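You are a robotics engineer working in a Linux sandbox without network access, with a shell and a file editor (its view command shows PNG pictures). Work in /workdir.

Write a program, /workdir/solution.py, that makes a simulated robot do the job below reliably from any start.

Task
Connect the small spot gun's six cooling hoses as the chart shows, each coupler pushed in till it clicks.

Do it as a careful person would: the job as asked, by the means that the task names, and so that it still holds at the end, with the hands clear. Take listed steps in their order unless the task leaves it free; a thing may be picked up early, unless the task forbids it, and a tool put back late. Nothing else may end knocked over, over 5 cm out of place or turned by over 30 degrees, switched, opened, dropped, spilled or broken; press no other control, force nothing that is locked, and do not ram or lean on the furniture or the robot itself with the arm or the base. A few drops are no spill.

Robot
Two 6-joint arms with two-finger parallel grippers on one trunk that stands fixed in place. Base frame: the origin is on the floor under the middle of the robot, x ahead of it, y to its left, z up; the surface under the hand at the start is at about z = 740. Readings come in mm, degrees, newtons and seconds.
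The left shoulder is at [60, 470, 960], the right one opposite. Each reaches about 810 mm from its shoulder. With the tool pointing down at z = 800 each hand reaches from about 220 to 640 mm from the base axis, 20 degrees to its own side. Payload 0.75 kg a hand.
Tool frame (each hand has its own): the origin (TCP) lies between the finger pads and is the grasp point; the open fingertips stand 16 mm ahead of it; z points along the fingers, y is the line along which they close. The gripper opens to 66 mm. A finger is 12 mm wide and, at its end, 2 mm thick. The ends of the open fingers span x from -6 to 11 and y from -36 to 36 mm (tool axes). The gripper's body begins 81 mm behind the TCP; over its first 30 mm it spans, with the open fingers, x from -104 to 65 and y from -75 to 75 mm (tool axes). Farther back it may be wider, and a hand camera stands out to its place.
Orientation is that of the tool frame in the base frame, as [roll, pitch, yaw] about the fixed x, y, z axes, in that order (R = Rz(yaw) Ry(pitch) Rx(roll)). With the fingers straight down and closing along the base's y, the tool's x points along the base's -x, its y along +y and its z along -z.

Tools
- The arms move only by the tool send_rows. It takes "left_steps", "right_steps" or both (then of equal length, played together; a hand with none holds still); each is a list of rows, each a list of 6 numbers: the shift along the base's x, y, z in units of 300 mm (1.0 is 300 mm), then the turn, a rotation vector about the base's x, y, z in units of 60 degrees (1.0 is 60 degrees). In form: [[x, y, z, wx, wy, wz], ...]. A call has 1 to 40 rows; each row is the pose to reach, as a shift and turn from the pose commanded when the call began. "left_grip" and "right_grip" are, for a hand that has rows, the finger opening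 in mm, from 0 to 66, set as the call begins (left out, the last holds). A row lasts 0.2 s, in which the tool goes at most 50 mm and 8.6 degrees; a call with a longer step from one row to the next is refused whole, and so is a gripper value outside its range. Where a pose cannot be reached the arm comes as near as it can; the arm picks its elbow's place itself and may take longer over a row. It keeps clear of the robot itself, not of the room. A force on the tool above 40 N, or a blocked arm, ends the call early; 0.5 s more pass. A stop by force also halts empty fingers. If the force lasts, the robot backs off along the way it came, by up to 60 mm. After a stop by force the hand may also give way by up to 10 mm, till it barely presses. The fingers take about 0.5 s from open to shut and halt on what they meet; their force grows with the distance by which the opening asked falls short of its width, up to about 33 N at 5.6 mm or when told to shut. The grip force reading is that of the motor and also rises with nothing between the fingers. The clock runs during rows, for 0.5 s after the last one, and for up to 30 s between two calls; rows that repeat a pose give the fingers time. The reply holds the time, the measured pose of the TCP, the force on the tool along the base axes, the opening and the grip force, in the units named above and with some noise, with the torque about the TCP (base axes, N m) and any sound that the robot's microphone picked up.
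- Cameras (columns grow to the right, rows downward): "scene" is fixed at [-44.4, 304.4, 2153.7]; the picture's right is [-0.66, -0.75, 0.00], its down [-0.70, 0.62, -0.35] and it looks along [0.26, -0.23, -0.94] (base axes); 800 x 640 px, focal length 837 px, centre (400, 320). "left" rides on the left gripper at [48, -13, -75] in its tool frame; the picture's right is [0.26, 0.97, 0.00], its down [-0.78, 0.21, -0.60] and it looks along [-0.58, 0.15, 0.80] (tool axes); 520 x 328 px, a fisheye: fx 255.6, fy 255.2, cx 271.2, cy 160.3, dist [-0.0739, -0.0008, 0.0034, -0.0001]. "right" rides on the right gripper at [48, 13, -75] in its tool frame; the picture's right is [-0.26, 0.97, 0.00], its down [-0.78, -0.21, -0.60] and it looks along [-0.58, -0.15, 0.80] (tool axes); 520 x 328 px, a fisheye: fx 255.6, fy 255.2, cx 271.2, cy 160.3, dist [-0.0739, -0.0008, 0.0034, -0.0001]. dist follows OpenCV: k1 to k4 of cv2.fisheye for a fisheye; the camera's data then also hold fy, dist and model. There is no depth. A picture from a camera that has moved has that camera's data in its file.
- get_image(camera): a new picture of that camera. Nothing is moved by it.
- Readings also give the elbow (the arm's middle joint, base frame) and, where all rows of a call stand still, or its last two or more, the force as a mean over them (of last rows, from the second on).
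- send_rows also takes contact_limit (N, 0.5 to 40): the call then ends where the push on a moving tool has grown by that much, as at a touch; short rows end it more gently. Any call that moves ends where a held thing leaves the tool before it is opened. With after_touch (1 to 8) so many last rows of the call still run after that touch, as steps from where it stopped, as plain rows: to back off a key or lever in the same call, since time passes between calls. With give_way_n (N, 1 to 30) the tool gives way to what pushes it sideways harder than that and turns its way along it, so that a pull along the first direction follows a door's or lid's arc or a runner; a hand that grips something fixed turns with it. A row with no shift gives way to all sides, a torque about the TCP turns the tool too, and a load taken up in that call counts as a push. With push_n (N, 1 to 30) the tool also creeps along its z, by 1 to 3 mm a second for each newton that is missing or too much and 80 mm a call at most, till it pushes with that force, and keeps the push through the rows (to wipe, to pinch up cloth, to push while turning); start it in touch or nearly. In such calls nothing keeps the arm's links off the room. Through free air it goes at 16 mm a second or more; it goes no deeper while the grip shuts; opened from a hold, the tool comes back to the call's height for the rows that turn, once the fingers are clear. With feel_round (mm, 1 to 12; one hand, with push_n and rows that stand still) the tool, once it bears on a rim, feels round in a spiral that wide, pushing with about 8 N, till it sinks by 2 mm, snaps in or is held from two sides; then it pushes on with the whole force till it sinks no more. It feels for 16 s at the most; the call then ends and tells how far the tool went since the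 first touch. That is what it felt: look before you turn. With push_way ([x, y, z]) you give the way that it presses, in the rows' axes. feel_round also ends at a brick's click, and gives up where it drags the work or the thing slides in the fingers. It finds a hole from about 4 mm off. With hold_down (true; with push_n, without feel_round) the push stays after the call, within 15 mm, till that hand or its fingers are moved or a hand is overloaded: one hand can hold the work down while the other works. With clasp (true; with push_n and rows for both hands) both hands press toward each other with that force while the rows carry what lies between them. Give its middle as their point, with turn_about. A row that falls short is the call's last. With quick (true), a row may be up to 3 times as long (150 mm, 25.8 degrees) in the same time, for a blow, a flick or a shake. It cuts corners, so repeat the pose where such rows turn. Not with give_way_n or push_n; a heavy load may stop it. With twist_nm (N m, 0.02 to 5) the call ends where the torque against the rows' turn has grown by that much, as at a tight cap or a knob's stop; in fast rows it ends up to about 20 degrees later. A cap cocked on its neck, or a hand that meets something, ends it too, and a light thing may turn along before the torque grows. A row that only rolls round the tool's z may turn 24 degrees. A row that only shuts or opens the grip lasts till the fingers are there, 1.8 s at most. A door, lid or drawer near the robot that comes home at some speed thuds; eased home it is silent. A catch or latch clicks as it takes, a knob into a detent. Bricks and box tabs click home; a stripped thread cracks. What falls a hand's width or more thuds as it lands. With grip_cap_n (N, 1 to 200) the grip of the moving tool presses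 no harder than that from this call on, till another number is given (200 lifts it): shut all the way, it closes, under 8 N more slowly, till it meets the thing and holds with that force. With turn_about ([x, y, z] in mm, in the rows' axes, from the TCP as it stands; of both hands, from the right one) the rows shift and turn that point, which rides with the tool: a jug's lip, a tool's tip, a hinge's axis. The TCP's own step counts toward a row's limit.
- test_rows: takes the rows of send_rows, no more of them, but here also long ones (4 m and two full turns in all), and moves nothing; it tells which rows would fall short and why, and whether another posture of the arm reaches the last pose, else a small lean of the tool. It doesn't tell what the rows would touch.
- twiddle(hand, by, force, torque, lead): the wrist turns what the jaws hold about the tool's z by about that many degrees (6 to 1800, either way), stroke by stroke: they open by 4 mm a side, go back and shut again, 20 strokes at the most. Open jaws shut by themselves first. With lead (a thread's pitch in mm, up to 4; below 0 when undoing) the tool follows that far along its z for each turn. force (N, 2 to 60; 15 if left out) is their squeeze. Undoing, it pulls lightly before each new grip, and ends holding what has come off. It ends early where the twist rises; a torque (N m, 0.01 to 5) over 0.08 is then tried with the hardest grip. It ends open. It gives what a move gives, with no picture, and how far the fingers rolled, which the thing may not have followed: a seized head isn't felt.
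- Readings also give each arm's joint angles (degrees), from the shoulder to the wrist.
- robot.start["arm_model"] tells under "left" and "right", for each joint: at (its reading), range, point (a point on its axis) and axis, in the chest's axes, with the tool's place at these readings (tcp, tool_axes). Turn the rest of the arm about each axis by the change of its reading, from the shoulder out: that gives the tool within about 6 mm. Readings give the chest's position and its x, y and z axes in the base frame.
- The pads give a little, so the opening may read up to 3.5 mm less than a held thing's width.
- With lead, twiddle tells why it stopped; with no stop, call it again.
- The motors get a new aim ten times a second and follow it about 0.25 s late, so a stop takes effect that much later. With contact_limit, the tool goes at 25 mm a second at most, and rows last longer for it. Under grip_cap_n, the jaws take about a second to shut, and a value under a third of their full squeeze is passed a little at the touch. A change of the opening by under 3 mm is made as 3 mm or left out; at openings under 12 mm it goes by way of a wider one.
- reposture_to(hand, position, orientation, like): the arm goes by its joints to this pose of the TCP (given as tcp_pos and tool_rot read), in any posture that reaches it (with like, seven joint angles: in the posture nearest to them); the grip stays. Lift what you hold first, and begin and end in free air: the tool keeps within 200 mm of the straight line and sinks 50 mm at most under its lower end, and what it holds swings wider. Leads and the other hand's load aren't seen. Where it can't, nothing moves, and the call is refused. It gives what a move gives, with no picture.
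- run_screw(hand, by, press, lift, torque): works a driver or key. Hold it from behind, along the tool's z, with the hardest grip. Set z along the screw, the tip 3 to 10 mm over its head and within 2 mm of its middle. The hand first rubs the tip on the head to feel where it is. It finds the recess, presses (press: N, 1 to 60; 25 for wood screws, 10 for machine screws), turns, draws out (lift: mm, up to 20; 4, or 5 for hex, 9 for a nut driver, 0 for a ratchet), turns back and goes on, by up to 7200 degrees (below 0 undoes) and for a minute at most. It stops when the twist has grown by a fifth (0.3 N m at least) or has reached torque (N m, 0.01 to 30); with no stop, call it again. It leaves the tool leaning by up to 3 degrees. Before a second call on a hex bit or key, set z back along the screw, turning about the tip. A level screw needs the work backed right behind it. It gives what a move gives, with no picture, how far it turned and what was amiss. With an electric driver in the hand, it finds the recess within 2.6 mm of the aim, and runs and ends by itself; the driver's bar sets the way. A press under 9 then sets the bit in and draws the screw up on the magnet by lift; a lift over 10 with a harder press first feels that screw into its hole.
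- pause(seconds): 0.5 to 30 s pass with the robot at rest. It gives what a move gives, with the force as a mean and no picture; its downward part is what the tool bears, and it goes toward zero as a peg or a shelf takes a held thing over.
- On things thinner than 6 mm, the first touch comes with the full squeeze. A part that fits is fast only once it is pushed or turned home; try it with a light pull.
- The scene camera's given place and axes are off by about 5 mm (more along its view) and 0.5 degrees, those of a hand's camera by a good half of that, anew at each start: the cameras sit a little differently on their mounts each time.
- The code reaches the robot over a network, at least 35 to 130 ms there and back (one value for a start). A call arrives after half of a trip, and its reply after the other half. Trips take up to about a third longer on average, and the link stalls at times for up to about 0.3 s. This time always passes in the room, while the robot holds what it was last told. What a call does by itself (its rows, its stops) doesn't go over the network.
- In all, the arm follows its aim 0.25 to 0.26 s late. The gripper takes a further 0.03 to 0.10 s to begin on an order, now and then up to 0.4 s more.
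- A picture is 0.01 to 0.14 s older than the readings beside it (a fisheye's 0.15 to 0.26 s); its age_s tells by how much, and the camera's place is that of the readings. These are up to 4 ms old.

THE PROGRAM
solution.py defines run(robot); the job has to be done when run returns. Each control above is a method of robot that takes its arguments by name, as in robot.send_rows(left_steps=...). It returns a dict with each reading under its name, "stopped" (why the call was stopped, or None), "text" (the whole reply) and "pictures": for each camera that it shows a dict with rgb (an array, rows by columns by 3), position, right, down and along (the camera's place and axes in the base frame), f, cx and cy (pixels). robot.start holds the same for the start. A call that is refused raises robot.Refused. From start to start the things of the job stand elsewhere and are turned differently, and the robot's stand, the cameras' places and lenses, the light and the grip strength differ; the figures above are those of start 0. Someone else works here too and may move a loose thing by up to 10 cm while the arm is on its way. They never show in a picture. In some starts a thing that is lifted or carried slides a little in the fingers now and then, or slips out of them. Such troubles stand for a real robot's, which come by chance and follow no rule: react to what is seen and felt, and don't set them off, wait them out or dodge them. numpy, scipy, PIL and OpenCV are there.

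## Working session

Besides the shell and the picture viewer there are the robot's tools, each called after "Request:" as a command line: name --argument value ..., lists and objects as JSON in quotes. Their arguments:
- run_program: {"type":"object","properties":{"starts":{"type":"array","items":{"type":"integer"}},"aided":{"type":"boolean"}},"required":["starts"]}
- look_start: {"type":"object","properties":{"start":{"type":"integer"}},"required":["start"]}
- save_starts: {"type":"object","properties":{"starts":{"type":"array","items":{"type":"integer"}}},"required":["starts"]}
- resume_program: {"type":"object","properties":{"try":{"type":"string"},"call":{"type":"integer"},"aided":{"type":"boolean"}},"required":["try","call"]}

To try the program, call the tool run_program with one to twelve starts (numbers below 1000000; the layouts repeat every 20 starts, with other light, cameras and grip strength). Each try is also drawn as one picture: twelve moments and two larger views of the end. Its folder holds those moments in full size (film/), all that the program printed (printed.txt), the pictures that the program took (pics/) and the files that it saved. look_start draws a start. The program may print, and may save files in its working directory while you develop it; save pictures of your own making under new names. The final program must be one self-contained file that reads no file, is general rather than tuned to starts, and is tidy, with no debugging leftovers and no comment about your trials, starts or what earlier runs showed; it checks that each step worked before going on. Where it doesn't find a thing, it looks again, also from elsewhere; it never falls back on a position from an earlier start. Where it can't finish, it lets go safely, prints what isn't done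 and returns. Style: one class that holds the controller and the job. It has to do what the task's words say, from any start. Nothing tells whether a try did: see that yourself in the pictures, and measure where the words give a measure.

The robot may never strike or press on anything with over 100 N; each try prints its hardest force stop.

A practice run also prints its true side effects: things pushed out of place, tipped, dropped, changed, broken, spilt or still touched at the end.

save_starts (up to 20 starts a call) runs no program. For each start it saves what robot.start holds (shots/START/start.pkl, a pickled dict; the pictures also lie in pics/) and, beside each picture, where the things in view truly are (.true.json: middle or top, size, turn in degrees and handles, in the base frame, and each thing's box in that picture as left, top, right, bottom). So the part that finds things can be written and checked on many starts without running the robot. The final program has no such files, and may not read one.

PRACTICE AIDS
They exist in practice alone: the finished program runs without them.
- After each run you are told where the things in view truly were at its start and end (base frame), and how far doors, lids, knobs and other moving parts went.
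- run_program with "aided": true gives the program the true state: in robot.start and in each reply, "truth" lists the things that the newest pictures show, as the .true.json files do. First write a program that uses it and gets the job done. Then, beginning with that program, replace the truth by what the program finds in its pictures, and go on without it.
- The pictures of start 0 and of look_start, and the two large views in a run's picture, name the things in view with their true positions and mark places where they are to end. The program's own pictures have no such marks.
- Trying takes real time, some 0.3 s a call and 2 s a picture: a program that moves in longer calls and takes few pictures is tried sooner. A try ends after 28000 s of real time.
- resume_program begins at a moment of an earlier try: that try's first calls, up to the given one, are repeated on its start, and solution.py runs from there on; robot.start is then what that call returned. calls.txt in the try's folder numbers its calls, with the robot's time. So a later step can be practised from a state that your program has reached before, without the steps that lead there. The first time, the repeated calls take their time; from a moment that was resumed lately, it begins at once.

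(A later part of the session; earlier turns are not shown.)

```bash
cd /workdir && ls && wc -l main.py && ls runs | tail -20 && ls runs/036_start136 | head -80
```

```text
B.pkl
Gs.pkl
__pycache__
ba.py
ba2.py
build.py
crop.py
dbg.py
dbg.txt
debug_tail.py
dev.py
dev2.py
e50.py
e51.py
e52.py
e53.py
ed1.py
ed2.py
ed3.py
edlib.py
fr.py
fr2.py
fr3.py
geo.py
hosecases.pkl
kin.py
main.py
main_023.py
main_024.py
main_025.py
main_026.py
main_031.py
main_034.py
main_035.py
main_v1.py
main_v2.py
main_v3.py
main_v4.py
main_v5pre.py
mont.py
obs.pkl
pics
plan_test.py
plot.py
rt.py
runs
rv.py
scene.py
sdbg.py
shots
sim1.py
sim2.py
sim3.py
simdraw.py
sol_018.py
sol_022.py
sol_dev.py
solution.py
start0
summ.py
t1.py
t10.py
t11.py
t12.py
t13.py
t14.py
t15.py
t16.py
t17.py
t18.py
t19.py
t2.py
t20.py
t21.py
t22.py
t23.py
t24.py
t25.py
t26.py
t27.py
t28.py
t29.py
t3.py
t30.py
t31.py
t32.py
t33.py
t34.py
t35.py
t36.py
t37.py
t38.py
t39.py
t4.py
t40.py
t41.py
t42.py
t43.py
t44.py
t45.py
t46.py
t47.py
t48.py
t49.py
t5.py
t50.py
t51.py
t52.py
t6.py
t7.py
t8.py
t9.py
tmp
tp.py
tt.py
v
vis.py
1548 main.py
034_start108
034_start109
034_start110
034_start111
034_start114
034_start119
035_start101
035_start107
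036_start120
036_start121
036_start122
036_start123
036_start127
036_start130
036_start132
036_start133
036_start135
036_start136
036_start137
036_start138
calls.txt
dbg.txt
f00_001.jpg
f00_002.jpg
f00_003.jpg
f00_004.jpg
f01_005.jpg
f01_006.jpg
f02_007.jpg
f03_008.jpg
f04_009.jpg
f05_010.jpg
f06_011.jpg
f07_012.jpg
f08_013.jpg
f08_014.jpg
f09_015.jpg
f09_016.jpg
f10_017.jpg
f10_018.jpg
f11_019.jpg
f11_020.jpg
f12_021.jpg
f12_022.jpg
f12_023.jpg
f12_024.jpg
f13_025.jpg
f14_026.jpg
f14_027.jpg
f15_028.jpg
f16_029.jpg
f16_030.jpg
f17_031.jpg
f18_032.jpg
f18_033.jpg
f19_034.jpg
f20_035.jpg
f20_036.jpg
f21_037.jpg
f21_038.jpg
f21_039.jpg
f21_040.jpg
f22_041.jpg
f23_042.jpg
f23_043.jpg
f25_044.jpg
f25_045.jpg
f26_046.jpg
f26_047.jpg
f26_048.jpg
f26_049.jpg
f26_050.jpg
f26_051.jpg
f27_052.jpg
f27_053.jpg
f29_054.jpg
f29_055.jpg
f31_056.jpg
f31_057.jpg
f33_058.jpg
f33_059.jpg
f35_060.jpg
f35_061.jpg
f37_062.jpg
f37_063.jpg
f38_064.jpg
f40_065.jpg
f40_066.jpg
f42_067.jpg
f42_068.jpg
f44_069.jpg
f44_070.jpg
f46_071.jpg
f46_072.jpg
f46_073.jpg
f46_074.jpg
f48_075.jpg
f50_076.jpg
f50_077.jpg
f52_078.jpg
```

```bash
cd /workdir && sed -n 1,420p main.py
```

```text
"""Connects the spot gun's six cooling hoses as its chart shows.

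The scene camera finds the gun and traces the hoses. One coupler at a time is then picked up and
pushed into its socket, guided by the camera of the hand that holds it. Lengths are in mm, angles in
degrees, and poses are 4 x 4 matrices in the base frame.
"""
import itertools
from collections import namedtuple
from functools import partial, reduce
from operator import itemgetter

import cv2
import numpy as np
from numpy.linalg import inv, norm
from scipy.spatial import KDTree
from scipy.spatial.transform import Rotation as Rot

EX, EY, EZ = np.eye(3)
HANDS = ('left', 'right')

# The chart: the two sockets of each hose, the left one first.
CHART = {'blue': ['A1', '2C', '3E'], 'red': ['B4', '5D', '6F']}
PAIRS = [pair for pairs in CHART.values() for pair in pairs]
COLOUR = {name: colour for colour, pairs in CHART.items() for name in ''.join(pairs)}
PARTNER = {a: b for pair in PAIRS for a, b in (pair, pair[::-1])}

# The gun's frame lies in the mouth of socket 1, with x into the socket and z up.
SOCKET_Y = dict(zip('AB123456CDEF', (166, 130, 0, -36, -72, -108, -144, -180, -245, -281, -374, -410)))
BORE_RADIUS, LABEL = 4.9, np.array([7.5, 0, 25.2])
GUN_BOXES = [((7, 130), (45, 250), (-24, 80)), ((7, 130), (-430, 45), (-22, 42)), ((70, 130), (-430, 45), (42, 85)),
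             ((0, 7), (-420, 176), (-10, 10)), ((20, 130), (-400, 200), (-62, -22))]
TABLE_EDGE_X, TABLE_EDGE_Y, ROOM_END_Y = -297, 359, -560

# In the base frame: the robot's deck and an arm's foot, which the grippers must keep out of, and the heights of things.
DECK_BOXES = [((0, 179), (-1000, 1000), (0, 841)), ((0, 172), (410, 530), (0, 885)), ((0, 150), (385, 555), (0, 920))]
TABLE_Z, HOSE_Z, LYING_Z, SOCKET_Z = 740, 744.5, 748.5, 802
DRAG_Z, CARRY_Z, TRAVEL_Z = 774, 852, 930

# A coupler's frame lies in the middle of its body, with x toward its tip. Parts: from, to, radius, surface.
NOTHING, TINT, BRASS, STEEL = range(4)
COUPLER = [(-31, -25, 4.5, TINT), (-25, -15, 5.6, STEEL), (-15, 7, 8.5, TINT), (7, 14, 8.5, BRASS),
           (14, 15, 8.2, TINT), (15, 29, 4.0, BRASS)]
TIP, SEATED, STUB, HOSE_LENGTH, LOOP_DEPTH, TRACE_STEP = 29, -15, 27, 446, 215, 5
LINKS, SPRINGINESS = 20, 500  # a hose as a chain from coupler to coupler; its stiffness over a coupler's friction

# In the tool's frame, with a finger's y counted from its pad: the finger's end as its camera sees it, and cross
# sections of fingers and gripper (z, least x, greatest x, greatest y).
FINGER_RIDGE, FINGER_TIP, FINGER_HEEL, FINGER_BACK = np.array(
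    [[10.0, 9.1, 6.8], [8.3, .8, 19.4], [-1.7, .3, 18.1], [-8.7, 2.3, -.9]])
FINGER_SECTIONS = [(19.4, -2, 8.5, 2.5), (6.8, -6, 10, 9), (-6, -10, 11, 10), (-20, -13, 13, 14), (-34, -18, 15, 20),
                   (-48, -23, 20, 25), (-64, -28, 27, 28)]
BODY_SECTIONS = [(-68, 30, 65, 32), (-81, -40, 15, 75), (-81, -104, 65, 28), (-140, -45, 45, 45)]
LOOK_OPENING, GRASP_OPENING = 44, 26

# Ways to hold a thing: tilt back over the hose, lean to the side, and turn about the vertical.
PLUG_GRIPS = list(itertools.product((20, 28, 12), (0, -10, 10, -20, 20), [0]))
SHIFT_GRIPS = list(itertools.product((20, 0), (0, -12, 12, -24, 24, -35, 35), (0, 180)))

# Pushes on a coupler in newtons, each with the depth that its tip must have reached before.
PUSHES = [(1, -9), (4, -9), (8, 1), (13, 6), (30, 7), (13, 7), (38, 7), (13, 7), (46, 7), (13, 7), (56, 7)]
PULLS = (13, 19, 26, 13, 33, 13, 40, 13, 48, 13, 56)

UPPER_ARM, FOREARM, HAND_LENGTH = 305.9, 300, 200
TOOL_IN_WRIST = np.column_stack([-EZ, EY, EX])
JOINT_RANGE = np.array([[-120, 10.5, 20, -120, 10, -168], [120, 175, 160, 120, 121, 168]])
DEAD_BAND = np.array([.14, 1.0, .33, .1, .22, .1])
STIFFNESS = np.array([220, 265, 227, 110, 110, 110])  # N m per radian

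CHANNELS = {'red': (1, -2, .3), 'blue': (-.7, -.6, 1), 'brass': (.2, .8, -1), 'light': (.33, .33, .33)}

End = namedtuple('End', 'pose score socket')
Hose = namedtuple('Hose', 'colour shape ends doubt')
Trail = namedtuple('Trail', 'at yaw cost length parent sparse')
Edges = namedtuple('Edges', 'points along brighter channels')
Grasp = namedtuple('Grasp', 'hand colour thing on_hose held way_out seat')
Plan = namedtuple('Plan', 'cost grasp socket goal')


# Geometry

def unit(v):
    return v / np.maximum(norm(v, axis=-1, keepdims=True), 1e-12)


def turn(rotvec):
    return Rot.from_rotvec(rotvec, degrees=True).as_matrix()


def rotvec(R):
    return Rot.from_matrix(R[..., :3, :3]).as_rotvec(degrees=True)


def pose(position=(0, 0, 0), rotation=np.eye(3)):
    T = np.tile(np.eye(4), np.shape(position)[:-1] + (1, 1))
    T[..., :3, :3], T[..., :3, 3] = rotation, position
    return T


def rolled(angle):
    return pose(rotation=turn(angle * EX))


def raised(T, height):
    return pose(np.maximum(T[..., :3, 3], [-np.inf, -np.inf, height]), T[..., :3, :3])


def apply(T, points):
    return np.asarray(points, float) @ T[:3, :3].T + T[:3, 3]


def heading(yaw, pitch=0):
    yaw, pitch = np.broadcast_arrays(np.radians(yaw), np.radians(pitch))
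    return np.stack([np.cos(yaw) * np.cos(pitch), np.sin(yaw) * np.cos(pitch), np.sin(pitch)], -1)


def axes_along(yaw, pitch=0):
    return np.stack([heading(yaw, pitch), heading(yaw + 90), heading(yaw, pitch + 90)], -1)


def level_pose(position, yaw):
    return pose(position, axes_along(yaw))


def bearing(v):
    return np.degrees(np.arctan2(v[..., 1], v[..., 0]))


def wrap(angle):
    return (angle + 180) % 360 - 180


def lattice(*axes):
    return np.stack(np.meshgrid(*axes, indexing='ij'), -1).reshape(-1, len(axes)).astype(float)


def span(reach, step):
    return np.arange(-round(reach / step), round(reach / step) + 1) * step


def excess(value, limit):
    return np.maximum(value - limit, 0)


def ranked(costs, count=20):
    """The indices of the least costs, the very least first."""
    return np.unravel_index(np.argsort(costs, None)[:count], costs.shape)


def resample(line, links):
    along = np.r_[0, norm(np.diff(line, axis=0), axis=1).cumsum()]
    return np.column_stack([np.interp(np.linspace(0, along[-1], links + 1), along, column) for column in line.T])


def box_distance(points, boxes):
    """How far each point lies outside the nearest box."""
    columns = np.moveaxis(points, -1, 0).astype(np.float32, order='C')
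    return reduce(np.minimum, (reduce(np.maximum, (np.maximum(low - c, c - high) for c, (low, high) in zip(columns, box)))
                               for box in boxes))


# Arms

def joints_at(shoulder, T):
    """Waist, upper arm, elbow and the three wrist angles that put the tool at T."""
    wrist = T[..., :3, 3] - HAND_LENGTH * T[..., :3, 2] - shoulder
    reach = norm(wrist, axis=-1)
    slope = np.degrees(np.arcsin(wrist[..., 2] / reach))
    up, down = (np.degrees(np.arccos(np.clip((a * a + reach ** 2 - b * b) / (2 * a * reach), -1, 1)))
                for a, b in ((UPPER_ARM, FOREARM), (FOREARM, UPPER_ARM)))
    M = axes_along(bearing(wrist), slope - down).swapaxes(-1, -2) @ T[..., :3, :3] @ TOOL_IN_WRIST.T
    hand = np.degrees([np.arctan2(M[..., 1, 0], -M[..., 2, 0]), np.arccos(np.clip(M[..., 0, 0], -1, 1)),
                       np.arctan2(M[..., 0, 1], M[..., 0, 2])])
    return np.stack([bearing(wrist), slope + up, up + down, *hand], -1)


def tool_at(shoulder, q):
    waist, upper, lower = q[..., 0], q[..., 1], q[..., 1] - q[..., 2]
    R = axes_along(waist, lower) @ Rot.from_euler('XYX', q[..., 3:], degrees=True).as_matrix() @ TOOL_IN_WRIST
    wrist = shoulder + UPPER_ARM * heading(waist, upper) + FOREARM * heading(waist, lower)
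    return pose(wrist + HAND_LENGTH * R[..., 2], R)


def tool_yaw(shoulder, T):
    """The tool's yaw, counted through the range of the wrist."""
    waist = bearing(T[..., :3, 3] - HAND_LENGTH * T[..., :3, 2] - shoulder)
    return waist + wrap(bearing(T[..., :3, 1]) - 90 - waist)


def route(shoulder, poses, stride=28):
    """Closely spaced tool poses on the straight lines from the first pose through the others."""
    legs = []
    for A, B in zip(poses, poses[1:]):
        spin = (tool_yaw(shoulder, B) - tool_yaw(shoulder, A)) * EZ
        rest, shift = rotvec(turn(-spin) @ B[:3, :3] @ A[:3, :3].T), (B - A)[:3, 3]
        count = int(max(norm(shift) / stride, (norm(spin) + norm(rest)) / 5)) + 1
        k = np.arange(1, count + 1)[:, None] / count
        legs.append(pose(A[:3, 3] + k * shift, turn(k * spin) @ turn(k * rest) @ A[:3, :3]))
    return np.concatenate(legs)


def strain(q):
    """Cost of an arm's posture: it grows near the joints' limits, and steeply beyond them."""
    beyond = np.maximum(JOINT_RANGE[0] - q, q - JOINT_RANGE[1])
    return .4 * excess(40, q[..., 2]) + .3 * excess(25, q[..., 4]) + 8 * excess(beyond, -1.5).sum(-1)


def holding(tilt, lean=0, flip=0, on_hose=False):
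    """Pose of the tool in the frame of the thing that it holds, as deep as the table allows at that lean."""
    R, lean = turn(-tilt * EY) @ np.diag([-1, 1, -1]), np.radians(abs(lean))
    depth = (4 - 5 * np.sin(lean) if on_hose else 7.3 - 9 * np.sin(lean)) / np.cos(lean)
    return level_pose((0, 0, 0), flip) @ pose([-4.5, 0, -depth] - R @ (FINGER_TIP * [1, 0, 1]), R)


def taking(things, grips, on_hose=False):
    """Poses of the tool that take each lying thing with each grip."""
    return things[..., None, :, :] @ [rolled(grip[1]) @ holding(*grip, on_hose) for grip in grips]


def hovering(tool):
    return tool @ pose([12, 0, -50])


def gripper_points(tools, opening):
    """Points on the gripper at each pose, nine to a cross section."""
    sections = [(z, low, high, y + opening / 2) for z, low, high, y in FINGER_SECTIONS] + BODY_SECTIONS
    points = np.vstack([lattice(np.linspace(low, high, 3), (-y, 0, y), [z]) for z, low, high, y in sections])
    return points @ tools[..., :3, :3].swapaxes(-1, -2) + tools[..., None, :3, 3]


# Hoses

def hose_from(colour, ends, path, doubt):
    """A hose by its traced path; an end that isn't seen is put where the path leads."""
    if len(ends) < 2:
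        yaw = bearing(path[-1] - path[-4])
        ends = [ends[0], End(level_pose(path[-1] * [1, 1, 0] + STUB * heading(yaw) + LYING_Z * EZ, yaw), 0, None)]
    return Hose(colour, resample(np.vstack([ends[0].pose[:3, 3], path, ends[1].pose[:3, 3]]), LINKS), ends, doubt)


def reverse(hose):
    return hose._replace(shape=hose.shape[::-1], ends=hose.ends[::-1])


def seats(hose):
    return {end.socket for end in hose.ends if end.socket}


def astray(hose, plugged):
    """Whether a hose sits in a socket that it can't stay in: its other end has gone, or must go, to a wrong one."""
    a, b = (end.socket for end in hose.ends)
    return bool(a) and b != PARTNER[a] and bool(b or PARTNER[a] in plugged)


def loop_depth(pair, points):
    """How deep points of the gun's frame lie within the loop that a hose makes between a pair of sockets."""
    left, right = (SOCKET_Y[name] for name in pair)
    aside = abs(2 * points[..., 1] - left - right) / (left - right + 20)
    return points[..., 0] + LOOP_DEPTH - 100 * aside ** 3


def crowd_of(hoses):
    """A search tree of points along the hoses and their couplers, and in the room below them."""
    coupler = np.vstack([lattice((-12, -4, 4, 10), (-4, 4), [4]), lattice((18, 25), [0], [0])])
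    points = np.vstack([np.empty((0, 3))] + [resample(hose.shape, 5 * LINKS) for hose in hoses]
                       + [apply(end.pose, coupler) for hose in hoses for end in hose.ends])
    points = np.vstack([points - drop * EZ for drop in range(0, 70, 6)])
    return KDTree(points[points[:, 2] > TABLE_Z - 2])


def dragged(hose, nodes, ways, released):
    """Where a hose comes to lie when each of these nodes is led along its way (x, y, turn).

    The hose is taken for a level elastic rod that rubs on the table with its couplers alone. Its state is the
    place of its first node and the angles of its links.
    """
    count, links, anchored = len(nodes), np.diff(hose.shape[:, :2], axis=0), bool(hose.ends[0].socket)
    lengths = .985 * norm(links, axis=1)
    rest = np.r_[hose.shape[0, :2], np.unwrap(np.radians(bearing(links)))]
    marks = np.column_stack([np.zeros(count), np.full(count, LINKS), nodes])
    levers = lengths * (marks[..., None] > np.arange(LINKS))
    one = np.eye(LINKS + 2)
    bends, gripped = np.diff(one[2:], axis=0), one[2 + np.minimum(nodes, LINKS - 1)]
    springs = SPRINGINESS * bends.T @ bends
    state = np.tile(rest, (count, 1))

    def directions(quarters=0):
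        return heading(np.degrees(state[:, 2:]) + 90 * quarters)[..., :2]

    def places():
        return state[:, None, :2] + levers @ directions()

    stages = [(a + k * (b - a), True) for a, b in zip(ways, ways[1:]) for k in (.25, .5, .75, 1)]
    for aim, held in stages + [(ways[-1], not released)] * 4:
        goal, slid = places(), np.full((count, 3), 10.)
        goal[:, 2] = aim[:, :2]
        turned = rest + gripped * np.radians(aim[:, 2:])
        clamps = 100 * SPRINGINESS * (held * gripped + anchored * one[2])
        drags = clamps + .01 * SPRINGINESS * one[2:].sum(0)
        for _ in range(4):
            grips = np.repeat([1, 1, 0] / np.maximum(slid, .1) + [10 * anchored, 0, 10 * held], 2, 1)
            J = np.concatenate([np.tile(np.eye(2), (count, 3, 1, 1)),
                                levers[:, :, None] * directions(1).swapaxes(1, 2)[:, None]], -1).reshape(count, 6, -1)
            pulls = J.swapaxes(1, 2) * grips[:, None]
            load = pulls @ (goal - places()).reshape(count, 6, 1) + (clamps * (turned - state) - state @ springs)[..., None]
            state = state + np.linalg.solve(pulls @ J + springs + drags[:, None] * one, load)[..., 0]
            slid = norm(places() - goal, axis=-1)
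    flat = np.concatenate([state[:, None, :2], lengths[:, None] * directions()], 1).cumsum(1)
    return np.dstack([flat, np.full((count, LINKS + 1), LYING_Z)])


def link_yaws(shapes):
    return np.unwrap(bearing(np.diff(shapes, axis=-2)) % 360, period=360)


def winding(shapes, seat, name):
    """The yaw of a hose's last end, counted from where it has to point in that socket to leave a plain loop."""
    yaw = link_yaws(shapes)[..., -1]
    return yaw - 360 * (SOCKET_Y[name] < SOCKET_Y[seat]) if seat else wrap(yaw)


# Pictures

def pixels(pic, points):
    x, y, z = np.moveaxis((points - pic['position']) @ np.transpose([pic['right'], pic['down'], pic['along']]), -1, 0)
    if pic.get('model') == 'fisheye':
        r = np.maximum(np.hypot(x, y), 1e-9)
        t = np.arctan2(r, z)
        scale = t * np.polyval([*pic['dist'][::-1], 1], t * t) / r
    else:
        scale = 1 / np.maximum(z, 1e-6)
    return np.stack([pic['f'] * x * scale + pic['cx'], pic.get('fy', pic['f']) * y * scale + pic['cy']], -1)


def carried(pic, T):
    """The picture with its camera's place and axes moved by T."""
    axes = {axis: T[:3, :3] @ pic[axis] for axis in ('right', 'down', 'along')}
    return dict(pic, position=apply(T, pic['position']), maps=None, **axes)


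def in_picture(pic, uv):
    return ((uv > 1) & (uv < np.array(pic['rgb'].shape[1::-1]) - 2)).all(-1)


def sample(image, uv):
    flat = uv.reshape(-1, 2).astype(np.float32)
    padded = np.concatenate([flat, np.zeros((512 - len(flat) % 512, 2), np.float32)]).reshape(-1, 512, 2)
    values = cv2.remap(image, padded, None, cv2.INTER_LINEAR, borderMode=cv2.BORDER_REPLICATE)
    return values.reshape((-1,) + image.shape[2:])[:len(flat)].reshape(uv.shape[:-1] + image.shape[2:])


def area(pic, points):
    """A map of the pixels that lie within the outline of these points."""
    outline = cv2.convexHull(pixels(pic, points).round().astype(np.int32))
    return cv2.fillConvexPoly(np.zeros(pic['rgb'].shape[:2], np.float32), outline, 1)


def colour_maps(pic):
    """How red, blue, brassy and dark each pixel is (0 to 1), with the table taken as white."""
    if not pic.get('maps'):
        rgb = pic['rgb'].astype(np.float32)
        uv = pixels(pic, lattice(np.arange(200, 520, 5), np.arange(-500, 500, 5), [TABLE_Z]))
        table = sample(rgb, uv[in_picture(pic, uv)])
        white = np.median(table[table.min(1) >= .7 * np.percentile(table.min(1), 85)], 0)
        r, g, b = np.moveaxis(rgb / white, -1, 0)
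        maps = dict(red=(r - g - abs(g - b)) / .65, blue=(b - np.maximum(r, g)) / .52,
                    brass=(np.minimum(r, g) - b - np.maximum(r - g - .25, 0)) / .35,
                    dark=(.45 - np.maximum.reduce([r, g, b])) / .1, gun=0 * r)
        pic['maps'] = {name: np.clip(m, 0, 1) for name, m in maps.items()}
    return pic['maps']


def seen(pic, name, points):
    """A colour map's values where the picture shows these points."""
    uv = pixels(pic, points)
    return sample(colour_maps(pic)[name], uv) * in_picture(pic, uv)


# The scene camera's view

def find_gun(pic):
    """Pose of the gun by its row of sockets and labels, and how well these fit."""
    def scores(places):
        total = 0
        for name, offset in SOCKET_Y.items():
            at = np.column_stack([places[:, :2], np.full(len(places), SOCKET_Z)]) + offset * heading(places[:, 2] + 90)
            for shift, weight in (((0, -7, 0), 1), ((0, 7, 0), 1), ((3, 0, 10), 1), ((0, 0, -8), 1),
                                  ((0, -18, 0), -2), ((0, 18, 0), -2)):
                total = total + weight * seen(pic, 'brass', at + shift)
            total = total + sum(seen(pic, COLOUR[name], at + LABEL + side * EY) for side in (-8, 8))
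        return total / (4 * len(SOCKET_Y))

    coarse = lattice(np.arange(400, 660, 4), np.arange(-100, 350, 4), span(9, 1.5))
    fine = coarse[scores(coarse).argmax()] + lattice(span(5, .5), span(4, .5), span(1.5, .25))
    score = scores(fine)
    x, y, yaw = fine[score.argmax()]
    return level_pose([x, y, SOCKET_Z], yaw), score.max()


def socket_pose(gun, name):
    return gun @ pose(SOCKET_Y[name] * EY)


def blank_gun(pic, gun):
    """Clears the gun out of the colour maps, and adds maps of all that may hide a hose, such as the table's edges."""
    maps = colour_maps(pic)
    cover = maps['gun'] = np.maximum(*(
        area(pic, apply(gun, np.vstack([lattice([0], ys, [-12]), lattice([8, 400], ys, [-20, top])])))
        for ys, top in (((45, 250), 80), ((-428, 45), 42))))
    table = lattice(np.linspace(TABLE_EDGE_X, 300, 9), np.linspace(-800, TABLE_EDGE_Y, 9), [TABLE_Z - SOCKET_Z])
    beyond = 1.4 * (1 - area(pic, apply(gun, table)))
    for name in ('red', 'blue', 'brass'):
        maps[name] *= 1 - cover
    for colour, other in itertools.permutations(CHART):
        hiding = np.maximum.reduce([cover, beyond, maps[other], maps['brass'], maps['dark']])
        maps['over ' + colour] = cv2.dilate(hiding, np.ones((3, 3)))
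    maps['brass'] *= 1 - area(pic, apply(gun, lattice((-11, 8), (-422, 178), (-10, 10))))


def coupler_scores(pic, colour, places):
    """How well a lying coupler fits at each (x, y, yaw); the gun may hide its body."""
```

```bash
cd /workdir && sed -n 420,800p main.py
```

```text
    """How well a lying coupler fits at each (x, y, yaw); the gun may hide its body."""
    centre = np.column_stack([places[:, :2], np.full(len(places), LYING_Z)])
    axis, side = heading(places[:, 2]), heading(places[:, 2] + 90)

    def mean(name, along, across):
        return np.mean([seen(pic, name, centre + s * axis + t * side) for s in along for t in across], 0)

    body = (mean(colour, (-12, -4, 3), (-6, 0, 6)) + .6 * mean('gun', (-12, -4, 3), (-6, 0, 6))
            - .3 * mean(colour, (-10, 0), (-12, 12)))
    brass = (mean('brass', (11,), (-5, 0, 5)) + 2 * mean('brass', (19, 25), (-1.5, 1.5))) / 3
    neck = mean(colour, (-30, -35), (-2, 2)) - mean(colour, (-21, -19), (-2, 2))
    return np.minimum(.4 * body + .35 * brass + .25 * neck, 2 * np.minimum(body, brass))


def find_couplers(pic, colour, seated):
    """What looks like a lying coupler of that colour, apart from the seated ones."""
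    spots = lattice(np.arange(130, 660, 2.5), np.arange(-620, 620, 2.5), [LYING_Z])
    spots = spots[seen(pic, colour, spots) + seen(pic, 'gun', spots) > .5]
    around = np.vstack([radius * heading(np.arange(0, 360, 15)) for radius in (11, 22)])
    spots = spots[seen(pic, 'brass', spots[:, None] + around).max(1) > .35]
    for end in seated:
        spots = spots[norm(pixels(pic, spots) - pixels(pic, end.pose[:3, 3]), axis=1) > 7]
    places = np.column_stack([np.repeat(spots[:, :2], 36, 0), np.tile(np.arange(0, 360, 10), len(spots))])
    scores, found = coupler_scores(pic, colour, places), []
    while len(found) < 9 - len(seated) and scores.max(initial=0) > .4:
        near = places[scores.argmax()] + lattice(span(2, .5), span(2, .5), span(9, 1.5))
        fine = coupler_scores(pic, colour, near)
        x, y, yaw = near[fine.argmax()]
        found.append(End(level_pose([x, y, LYING_Z], yaw), fine.max(), None))
        scores[norm(places[:, :2] - (x, y), axis=1) < 13] = 0
    return found


def hose_height(distance):
    """Height of a hose at that distance from a seated coupler."""
    k = min(max(distance, 0) / 170, 1)
    return SOCKET_Z - (SOCKET_Z - HOSE_Z) * k * k * (3 - 2 * k)


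def follow(pic, colour, end):
    """The likeliest courses of a hose from one of its ends, as a tree of places; the last is the best at full length."""
    turns = np.array([-22, -13, -7, -3, 0, 3, 7, 13, 22])
    at, yaw = apply(end.pose, [-STUB * EX]), bearing(-end.pose[None, :3, 0])
    cost, bend = np.zeros(1), np.zeros(1)
    steps, earlier = [(at, yaw, cost, [0], [-1])], 0
    for length in range(TRACE_STEP, HOSE_LENGTH, TRACE_STEP):
        z, count = hose_height(length if end.socket else np.inf), len(at)
        parent, change = np.repeat(np.arange(count), len(turns)), np.tile(turns, count)
        yaw = yaw[parent] + change
        at = at[parent] + heading(yaw) * np.sqrt(TRACE_STEP ** 2 - (z - at[0, 2]) ** 2)
        at[:, 2] = z
        cut = seen(pic, colour, at + np.array([-7, -2.2, 2.2, 7])[:, None, None] * heading(yaw + 90))
        ridge = (cut[1] + cut[2]) / 4 + np.maximum(cut[1] - cut[0], cut[2] - cut[3]) / 2
        misfit = 1 - np.maximum(ridge, .5 * seen(pic, 'over ' + colour, at))
        cost = cost[parent] + 2 * misfit ** 2 + (change / 16) ** 2 + ((change - bend[parent]) / 12) ** 2
        width = 900 if length < .6 * HOSE_LENGTH else 200 if length + TRACE_STEP < HOSE_LENGTH else 1
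        alive = cheapest(np.column_stack([at[:, :2] / 1.5, yaw / 4]), cost)[:width]
        at, yaw, cost, bend = at[alive], yaw[alive], cost[alive], .6 * bend[parent[alive]] + .4 * change[alive]
        steps.append((at, yaw, cost, [length] * len(alive), earlier + parent[alive]))
        earlier += count
    at, yaw, cost, length, parent = map(np.concatenate, zip(*steps))
    return Trail(at, yaw, cost, length, parent, cheapest(np.column_stack([at[:, :2] / 4, length / 10]), cost))


def cheapest(cells, costs):
    """The index of the cheapest item in each cell of a unit grid, in the order of their costs."""
    order = np.argsort(costs)
    return order[np.sort(np.unique(cells[order].astype(int) @ [1, 10 ** 4, 10 ** 8], return_index=True)[1])]


def course(trail, i):
    """The points that lead to a trail's i-th place."""
    chain = [i]
    while trail.parent[chain[-1]] >= 0:
        chain.append(trail.parent[chain[-1]])
    return trail.at[chain[::-1]]


def join(ahead, back, slack, kinked):
    """Cost and points of the best hose of about the right length in which the courses from two ends meet.

    A hose that rears up looks shorter than it is, and kinked.
    """
    def marks(trail, facing, reach):
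        rows = trail.sparse if kinked else np.flatnonzero(abs(trail.length - HOSE_LENGTH / 2) <= reach)
        return rows, np.column_stack([trail.at[rows, :2] / 2.5, facing * 6 * (not kinked) * heading(trail.yaw[rows]),
                                      facing * (trail.length[rows] - HOSE_LENGTH / 2 + 15 * kinked) / slack])

    (i, asked), (j, offered) = marks(ahead, 1, TRACE_STEP / 2), marks(back, -1, 3 * slack + TRACE_STEP)
    gaps, nearest = KDTree(np.c_[offered, np.sqrt(back.cost[j])]).query(np.c_[asked, 0 * i], distance_upper_bound=12)
    costs = ahead.cost[i] + gaps ** 2 + 18 * kinked
    best = costs.argmin()
    return costs[best], np.vstack([course(ahead, i[best]), course(back, j[nearest[best] % len(j)])[-2::-1]])


def possible_hoses(pic, colour, ends, plugged, known):
    """Hoses between any two ends or from one alone, best first: cost, the ends' numbers, and the hose.

    A hose is the likelier for lying or sitting where a known hose did, and for joining the sockets that it should.
    """
    trails, options = [follow(pic, colour, end) for end in ends], []
    for i, j in itertools.combinations_with_replacement(range(len(ends)), 2):
        if i == j:
            misfit, path = trails[i].cost[-1] + 6, course(trails[i], -1)
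        else:
            slack = 5 + 6 * (bool(ends[i].socket) + bool(ends[j].socket))
            misfit, path = min(join(trails[i], trails[j], slack, False), join(trails[i], trails[j], 25, True),
                               key=itemgetter(0))
        if misfit < np.inf:
            joined = sorted({i, j})
            hose = hose_from(colour, [ends[k] for k in joined], path, misfit)
            stayed = any(norm(hose.shape - old.shape[::way], axis=1).max() < 18 for old in known for way in (1, -1))
            settled = len(seats(hose)) == 2 and seats(hose) in map(seats, known)
            merit = (sum(30 * (ends[k].score - .4) for k in joined) + 5 * stayed + 15 * settled
                     - 14 * astray(hose, plugged))
            options.append((misfit - merit, joined, hose))
    DEBUG_TRACE(ends, sorted(options, key=itemgetter(0)))  #D
    return sorted(options, key=itemgetter(0))[:40]


def trace_hoses(pic, colour, gun, plugged, known):
    """The likeliest ways to read the picture as the hoses of that colour, best first: cost and hoses.

    A good reading accounts for all seated couplers and for all that has the colour, and for nothing twice.
    """
    seated = [End(socket_pose(gun, name) @ pose(SEATED * EX), 1, name) for name in plugged if COLOUR[name] == colour]
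    options = possible_hoses(pic, colour, seated + find_couplers(pic, colour, seated), plugged, known)
    shapes = [hose.shape for *_, hose in options]
    spots = apply(gun, lattice(np.arange(TABLE_EDGE_X, 40, 4), np.arange(ROOM_END_Y, TABLE_EDGE_Y, 4), [HOSE_Z - SOCKET_Z]))
    spots = pixels(pic, spots[seen(pic, colour, spots) > .6])
    gaps = np.array([KDTree(pixels(pic, resample(shape, 200))).query(spots)[0] for shape in shapes] + [99 + spots[:, 0]])
    marks = [resample(shape, 2 * LINKS)[:, :2] for shape in shapes]
    shared = np.array([(KDTree(resample(shape, 200)[:, :2]).query(marks)[0] < 4).sum(1) for shape in shapes])
    readings = []
    for count in range(len(CHART[colour]) + 1):
        for chosen in itertools.combinations(range(len(options)), count):
            used = [j for k in chosen for j in options[k][1]]
            if len(set(used)) == len(used):
                unexplained = gaps[[*chosen, -1]].min(0) > 6.5
                twice = sum(.5 * shared[pair] + 3 * excess(shared[pair], 24) for pair in itertools.combinations(chosen, 2))
                missing = 50 * (len(CHART[colour]) - count) + 100 * len(set(range(len(seated))) - set(used))
                hoses = [options[k][2]._replace(doubt=options[k][2].doubt + .3 * (gaps[k][unexplained] < 16).sum())
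                         for k in chosen]
                readings.append((sum(options[k][0] for k in chosen) + .3 * unexplained.sum() + twice + missing, hoses))
    return sorted(readings, key=itemgetter(0))[:30]


def covers(pic, upper, lower):
    """How surely one hose lies across another (0 to 1): where they cross, the upper one keeps its colour."""
    def roughness(hose, other):
        line = resample(hose.shape, 250)
        near = KDTree(resample(other.shape, 250)[:, :2]).query(line[1:, :2])[0] < 7
        lanes = line + np.array([-2, 0, 2])[:, None, None] * heading(bearing(np.gradient(line, axis=0)) + 90)
        colours = sample(pic['rgb'].astype(np.float32), pixels(pic, lanes))
        return norm(np.diff(colours, axis=1), axis=-1).mean(0)[near].sum()

    a, b = roughness(upper, lower), roughness(lower, upper)
    return np.clip(4 * (b - a) / (a + b + 1), 0, 1)


def occupied(pic, gun, name):
    """Whether a coupler is seen in that socket."""
    body = apply(socket_pose(gun, name), lattice((-26, -22, -18, -14), (-5, 0, 5), [0]))
    return seen(pic, COLOUR[name], body).mean() > .3


# The hand cameras' view

def register(scene, pic, centre, offset):
    """The offset from the scene picture's frame to a hand picture's around a point, and how well they match."""
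    def patch(picture, middle, reach):
        spots = middle + lattice(span(reach, 2), span(reach, 2), [0])
        shown = in_picture(picture, pixels(picture, spots)) * (1 - seen(picture, 'dark', spots))
        shown *= 1 - seen(picture, 'gun', spots)
        maps = np.stack([seen(picture, name, spots) for name in ('red', 'blue', 'brass')] + [shown], -1)
        return cv2.GaussianBlur(maps.reshape(reach + 1, reach + 1, 4).astype(np.float32), (0, 0), 1.3)

    def overlay(a, b):
        return cv2.matchTemplate(np.ascontiguousarray(a), np.ascontiguousarray(b), cv2.TM_CCORR)

    near, far = patch(pic, centre + offset, 84), patch(scene, centre, 60)
    bell = np.exp(-.5 * (span(60, 2) / 30) ** 2).astype(np.float32)
    weighted = far[..., :3] * np.outer(bell, bell)[..., None]
    match = 2 * overlay(near[..., :3], weighted) / (
        overlay((near[..., :3] ** 2).sum(-1), far[..., 3] * np.outer(bell, bell))
        + overlay(near[..., 3], (far[..., :3] * weighted).sum(-1)) + 15)
    shifts = lattice(span(24, 2), span(24, 2), [0])
    best = (match.ravel() - (norm(shifts, axis=1) / 60) ** 2).argmax()
    return offset + shifts[best], match.ravel()[best]


def roomier_side(pic, coupler):
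    """The level direction from a lying coupler in which less is seen of other hoses."""
    level = level_pose(coupler[:3, 3], bearing(coupler[:3, 0]))
    flank = lattice(span(12, 3), np.arange(12, 24, 2), [0])
    left, right = (sum(seen(pic, colour, apply(level, side * flank)).sum() for colour in CHART) for side in (1, -1))
    return level[:3, 1] * (1 if left < right else -1)


def coupler_surface(eye, targets, margin=0):
    """What of a coupler the rays from eye through the targets meet first (the coupler's frame)."""
    d = targets - eye
    a, b = np.maximum((d[:, 1:] ** 2).sum(1), 1e-12), d[:, 1:] @ eye[1:]
    forward = np.where(abs(d[:, 0]) < 1e-9, 1e-9, d[:, 0])
    nearest, met = np.full(len(d), np.inf), np.full(len(d), NOTHING)
    for start, stop, radius, surface in COUPLER:
        square = b * b - a * (eye[1:] @ eye[1:] - (radius + margin) ** 2)
        root = np.sqrt(np.maximum(square, 0))
        faces = np.array([start - margin - eye[0], stop + margin - eye[0]])[:, None] / forward
        enter, leave = np.maximum((-b - root) / a, faces.min(0)), np.minimum((-b + root) / a, faces.max(0))
        hit = (square > 0) & (enter < leave) & (enter < nearest)
        nearest[hit], met[hit] = enter[hit], surface
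    return met


def radial(angle):
    return np.roll(heading(angle), 1, -1)


def flanks(eye, start, stop, radius):
    """Points on the two outlines of a cylinder along x, as seen from eye."""
    facing, spread = bearing(eye[1:]), np.degrees(np.arccos(min(radius / norm(eye[1:]), 1)))
    along = np.arange(start + 1, stop - .5, 1.5)[:, None] * EX
    return np.vstack([along + radius * radial(facing + side * spread) for side in (-1, 1)])


def coupler_edges(eye, colour):
    sides = np.vstack([flanks(eye, *part[:3]) for part in COUPLER[1:]])
    rims = np.vstack([s * EX + radius * radial(np.linspace(0, 360, int(radius * 4.5), endpoint=False)) for s, radius in
                      ((-25, 4.5), (-25, 5.6), (-15, 5.6), (-15, 8.5), (7, 8.5), (14, 8.5), (28.5, 3.8))])
    points, along = np.vstack([sides, rims]), np.vstack([np.tile(EX, (len(sides), 1)), unit(np.cross(EX, rims))])
    across = unit(np.cross(along, points - eye))
    met = [coupler_surface(eye, points + k * across) for k in (-.9, -.15, .15, .9)]
    tint, brass = ((met[2] == surface) * 1 - (met[1] == surface) for surface in (TINT, BRASS))
    side = np.where(tint != 0, tint, brass)
    keep = (met[0] == met[1]) & (met[2] == met[3]) & (side != 0)
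    return Edges(points[keep], along[keep], (across * side[:, None])[keep], np.where(tint != 0, colour, 'brass')[keep])


def hose_edges(eye, colour):
    points = flanks(eye, -14, 14, 4.1)
    return Edges(points, np.tile(EX, (len(points), 1)), points * [0, -1, -1], np.full(len(points), colour))


def finger_edges(opening):
    rows = [((a + k * (b - a) + opening / 2 * EY) * mirror, unit(b - a) * mirror, np.multiply(out, mirror), 'light')
            for mirror in ([1, 1, 1], [1, -1, 1])
            for a, b, out, count in ((FINGER_TIP, FINGER_RIDGE, [1, 0, 1], 10), (FINGER_TIP, FINGER_HEEL, [0, -1, 1], 6),
                                     (FINGER_HEEL, FINGER_BACK, [-1, -1, 0], 10))
            for k in np.linspace(.15, .85, count)]
    return Edges(*map(np.array, zip(*rows)))


def socket_edges(name, plugged, reach):
    """Outlines of the labels and of the empty bores within reach of a socket, in that socket's frame."""
    rows = []
    for other, y in SOCKET_Y.items():
        centre = (y - SOCKET_Y[name]) * EY
        if norm(centre) <= reach:
            if other not in plugged:
                rows += [(centre + BORE_RADIUS * out, np.cross(EX, out), out, 'brass')
                         for out in radial(np.arange(0, 360, 18))]
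            rows += [(centre + LABEL + side * half * out + k * run, run, -side * out, COLOUR[other])
                     for out, run, half, length in ((EY, EZ, 12, 8), (EZ, EY, 10, 10))
                     for side in (-1, 1) for k in np.linspace(-length, length, 7)]
    return Edges(*map(np.array, zip(*rows)))


def edge_pixels(pic, T, edges):
    """Pixels of the edge points, and the normals there toward the brighter side."""
    uv = pixels(pic, apply(T, edges.points))
    normal = unit(pixels(pic, apply(T, edges.points + .1 * edges.along)) - uv)[:, ::-1] * [1, -1]
    side = ((pixels(pic, apply(T, edges.points + .1 * edges.brighter)) - uv) * normal).sum(1)
    return uv, normal * np.sign(side)[:, None]


def edge_rises(pic, edges, uv, normal, blur):
    """How much each edge's channel rises across it, with the edges at the pixels uv (..., edges, 2)."""
    rises = np.zeros(uv.shape[:-1], np.float32)
    for name in set(edges.channels):
        if (name, blur) not in pic:
            channel = pic['rgb'].astype(np.float32) @ np.float32(CHANNELS[name])
            pic[name, blur] = cv2.GaussianBlur(excess(channel, 0) if blur > 1 else channel, (0, 0), blur)
        these = edges.channels == name
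        at, step = uv[..., these, :], max(blur, 1) * normal[these]
        rises[..., these] = sample(pic[name, blur], at + step) - sample(pic[name, blur], at - step)
    return rises * in_picture(pic, uv)


def search(pic, T, edges, doubt):
    """The pose near T, by random trials, at which the edges fit best; doubt is T's error along and about its axes."""
    rng, moves = np.random.default_rng(0), np.zeros((1, 6))
    edges = Edges(*(part[::1 + len(part) // 110] for part in edges))
    normal = edge_pixels(pic, T, edges)[1]
    for spread, blur, count in ((1, 4, 4000), (.35, 2.5, 1500), (.15, 1.5, 1000)):
        moves = rng.choice(moves, count) + spread * rng.normal(size=(count, 6)) * doubt
        points = edges.points @ turn(moves[:, 3:]).transpose(0, 2, 1) + moves[:, None, :3]
        score = np.tanh(edge_rises(pic, edges, pixels(pic, apply(T, points)), normal, blur) / 40).sum(1)
        moves = moves[np.argsort(.3 * ((moves / doubt) ** 2).sum(1) - score)[:30]]
    return T @ pose(moves[0, :3], turn(moves[0, 3:]))


def fit(pic, guess, outline, doubt):
    """A thing's pose near the guess, its edges, and how well the picture bears out each of them (0 to 1)."""
    doubt = np.array(doubt, float)
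    T = search(pic, guess, outline(guess), doubt)
    for reach in (4, 3, 2, 1.5, 1.5):
        edges = outline(T)
        uv, normal = edge_pixels(pic, T, edges)
        offsets = span(reach + .5, .25)
        rises = edge_rises(pic, edges, uv + offsets[:, None, None] * normal, normal, .7)
        peak = np.clip(rises.argmax(0), 1, len(offsets) - 2)
        a, b, c = (rises[peak + k, np.arange(len(uv))] for k in (-1, 0, 1))
        found = offsets[peak] + .25 * np.clip((a - c) / np.minimum(2 * (a - 2 * b + c), -1e-3), -.5, .5)
        weight = np.clip((b - 6) / 14, 0, 1) * (peak == rises.argmax(0))
        nudged = (pixels(pic, apply(T @ pose(e[:3], turn(e[3:])), edges.points)) for e in .01 * np.eye(6))
        J = np.column_stack([((moved - uv) * normal).sum(1) / .01 for moved in nudged])
        off, step = np.r_[(inv(guess) @ T)[:3, 3], rotvec(inv(guess) @ T)], np.zeros(6)
        for scale in (reach, reach / 2, reach / 3, reach / 3):
            w = weight / (1 + ((found - J @ step) / scale) ** 2) ** 2
            step = np.linalg.solve(J.T @ (J * w[:, None]) + np.diag(doubt ** -2), J.T @ (w * found) - off / doubt ** 2)
        T = T @ pose(step[:3], turn(step[3:]))
    return T, edges, weight * (abs(found - J @ step) < .9)


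def fit_thing(pic, guess, colour, on_hose, doubt):
    """Pose of a coupler or of a stretch of hose, and the share of its outline that is seen."""
    edges_from = hose_edges if on_hose else coupler_edges
    T, edges, support = fit(pic, guess, lambda T: edges_from(apply(inv(T), pic['position']), colour), doubt)
    DEBUG_FIT(pic, T, edges, support)  #D
    return T, support.mean()


def seek_thing(pic, guess, colour, on_hose, doubt):
    """As fit_thing, but what isn't well seen is sought higher up: a hose may arch, a coupler may stand on its nose."""
    centre, axes, sight = guess[:3, 3], guess[:3, :3], pic['position'] - guess[:3, 3]
    thing, share = fit_thing(pic, guess, colour, on_hose, doubt)
    if on_hose:
        guesses, doubt = pose(centre + np.outer((3, 13, 25, 38), sight / sight[2]), axes), [.1, 4, 5, .01, 8, 8]
    else:
        guesses, doubt = pose([centre + 7 * EZ], turn(22 * np.cross(EZ, axes[:, 0])) @ axes), [5, 4, 5, .01, 7, 7]
    for higher in guesses:
        if share < .7:
            high, high_share = fit_thing(pic, higher, colour, on_hose, doubt)
            if high_share > share + .15 * on_hose and high[2, 3] > centre[2] - 1:
                thing, share = high, high_share
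    return thing, share


def fit_socket(pic, guess, name, plugged, coupler, doubt, reach=170):
    """Pose of a socket, seen past the held coupler (if any), and the number of edge points that bear it out."""
    edges = socket_edges(name, plugged, reach)

    def outline(T):
        shown = in_picture(pic, pixels(pic, apply(T, edges.points)))
        if coupler is not None:
            points = apply(inv(coupler) @ T, edges.points)
            shown &= coupler_surface(apply(inv(coupler), pic['position']), points, 1) == NOTHING
        return Edges(*(part[shown] for part in edges))

    T, used, support = fit(pic, guess, outline, doubt)
    DEBUG_FIT(pic, T, used, support)  #D
    return T, support.sum()


class HoseFitter:
    """Controls the arms and does the job."""

    def __init__(self, robot):
        self.robot, self.reading = robot, robot.start
        chest = np.array(robot.start['chest position'])
        self.shoulder = {hand: chest + robot.start['arm_model'][hand]['point'][1] for hand in HANDS}
        self.command = {hand: self.read_pose(hand) for hand in HANDS}
        self.side = {hand: np.zeros(6) for hand in HANDS}  # where each joint stands in its dead band, -1 to 1
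        self.skew = {hand: pose() for hand in HANDS}  # from the tool's axes as they are read to the true ones
        self.camera_shift = {hand: np.zeros(3) for hand in HANDS}  # in the tool's frame
        self.offset = {hand: np.zeros(3) for hand in HANDS}  # from the scene camera's frame to the hand's
        self.gun_offset, self.gun_skew = {}, {}  # offset and skew as last seen at the sockets
        self.gun = self.scene = None
        self.hoses, self.plugged, self.clicked = [], [], set()
        self.snapped = False
```

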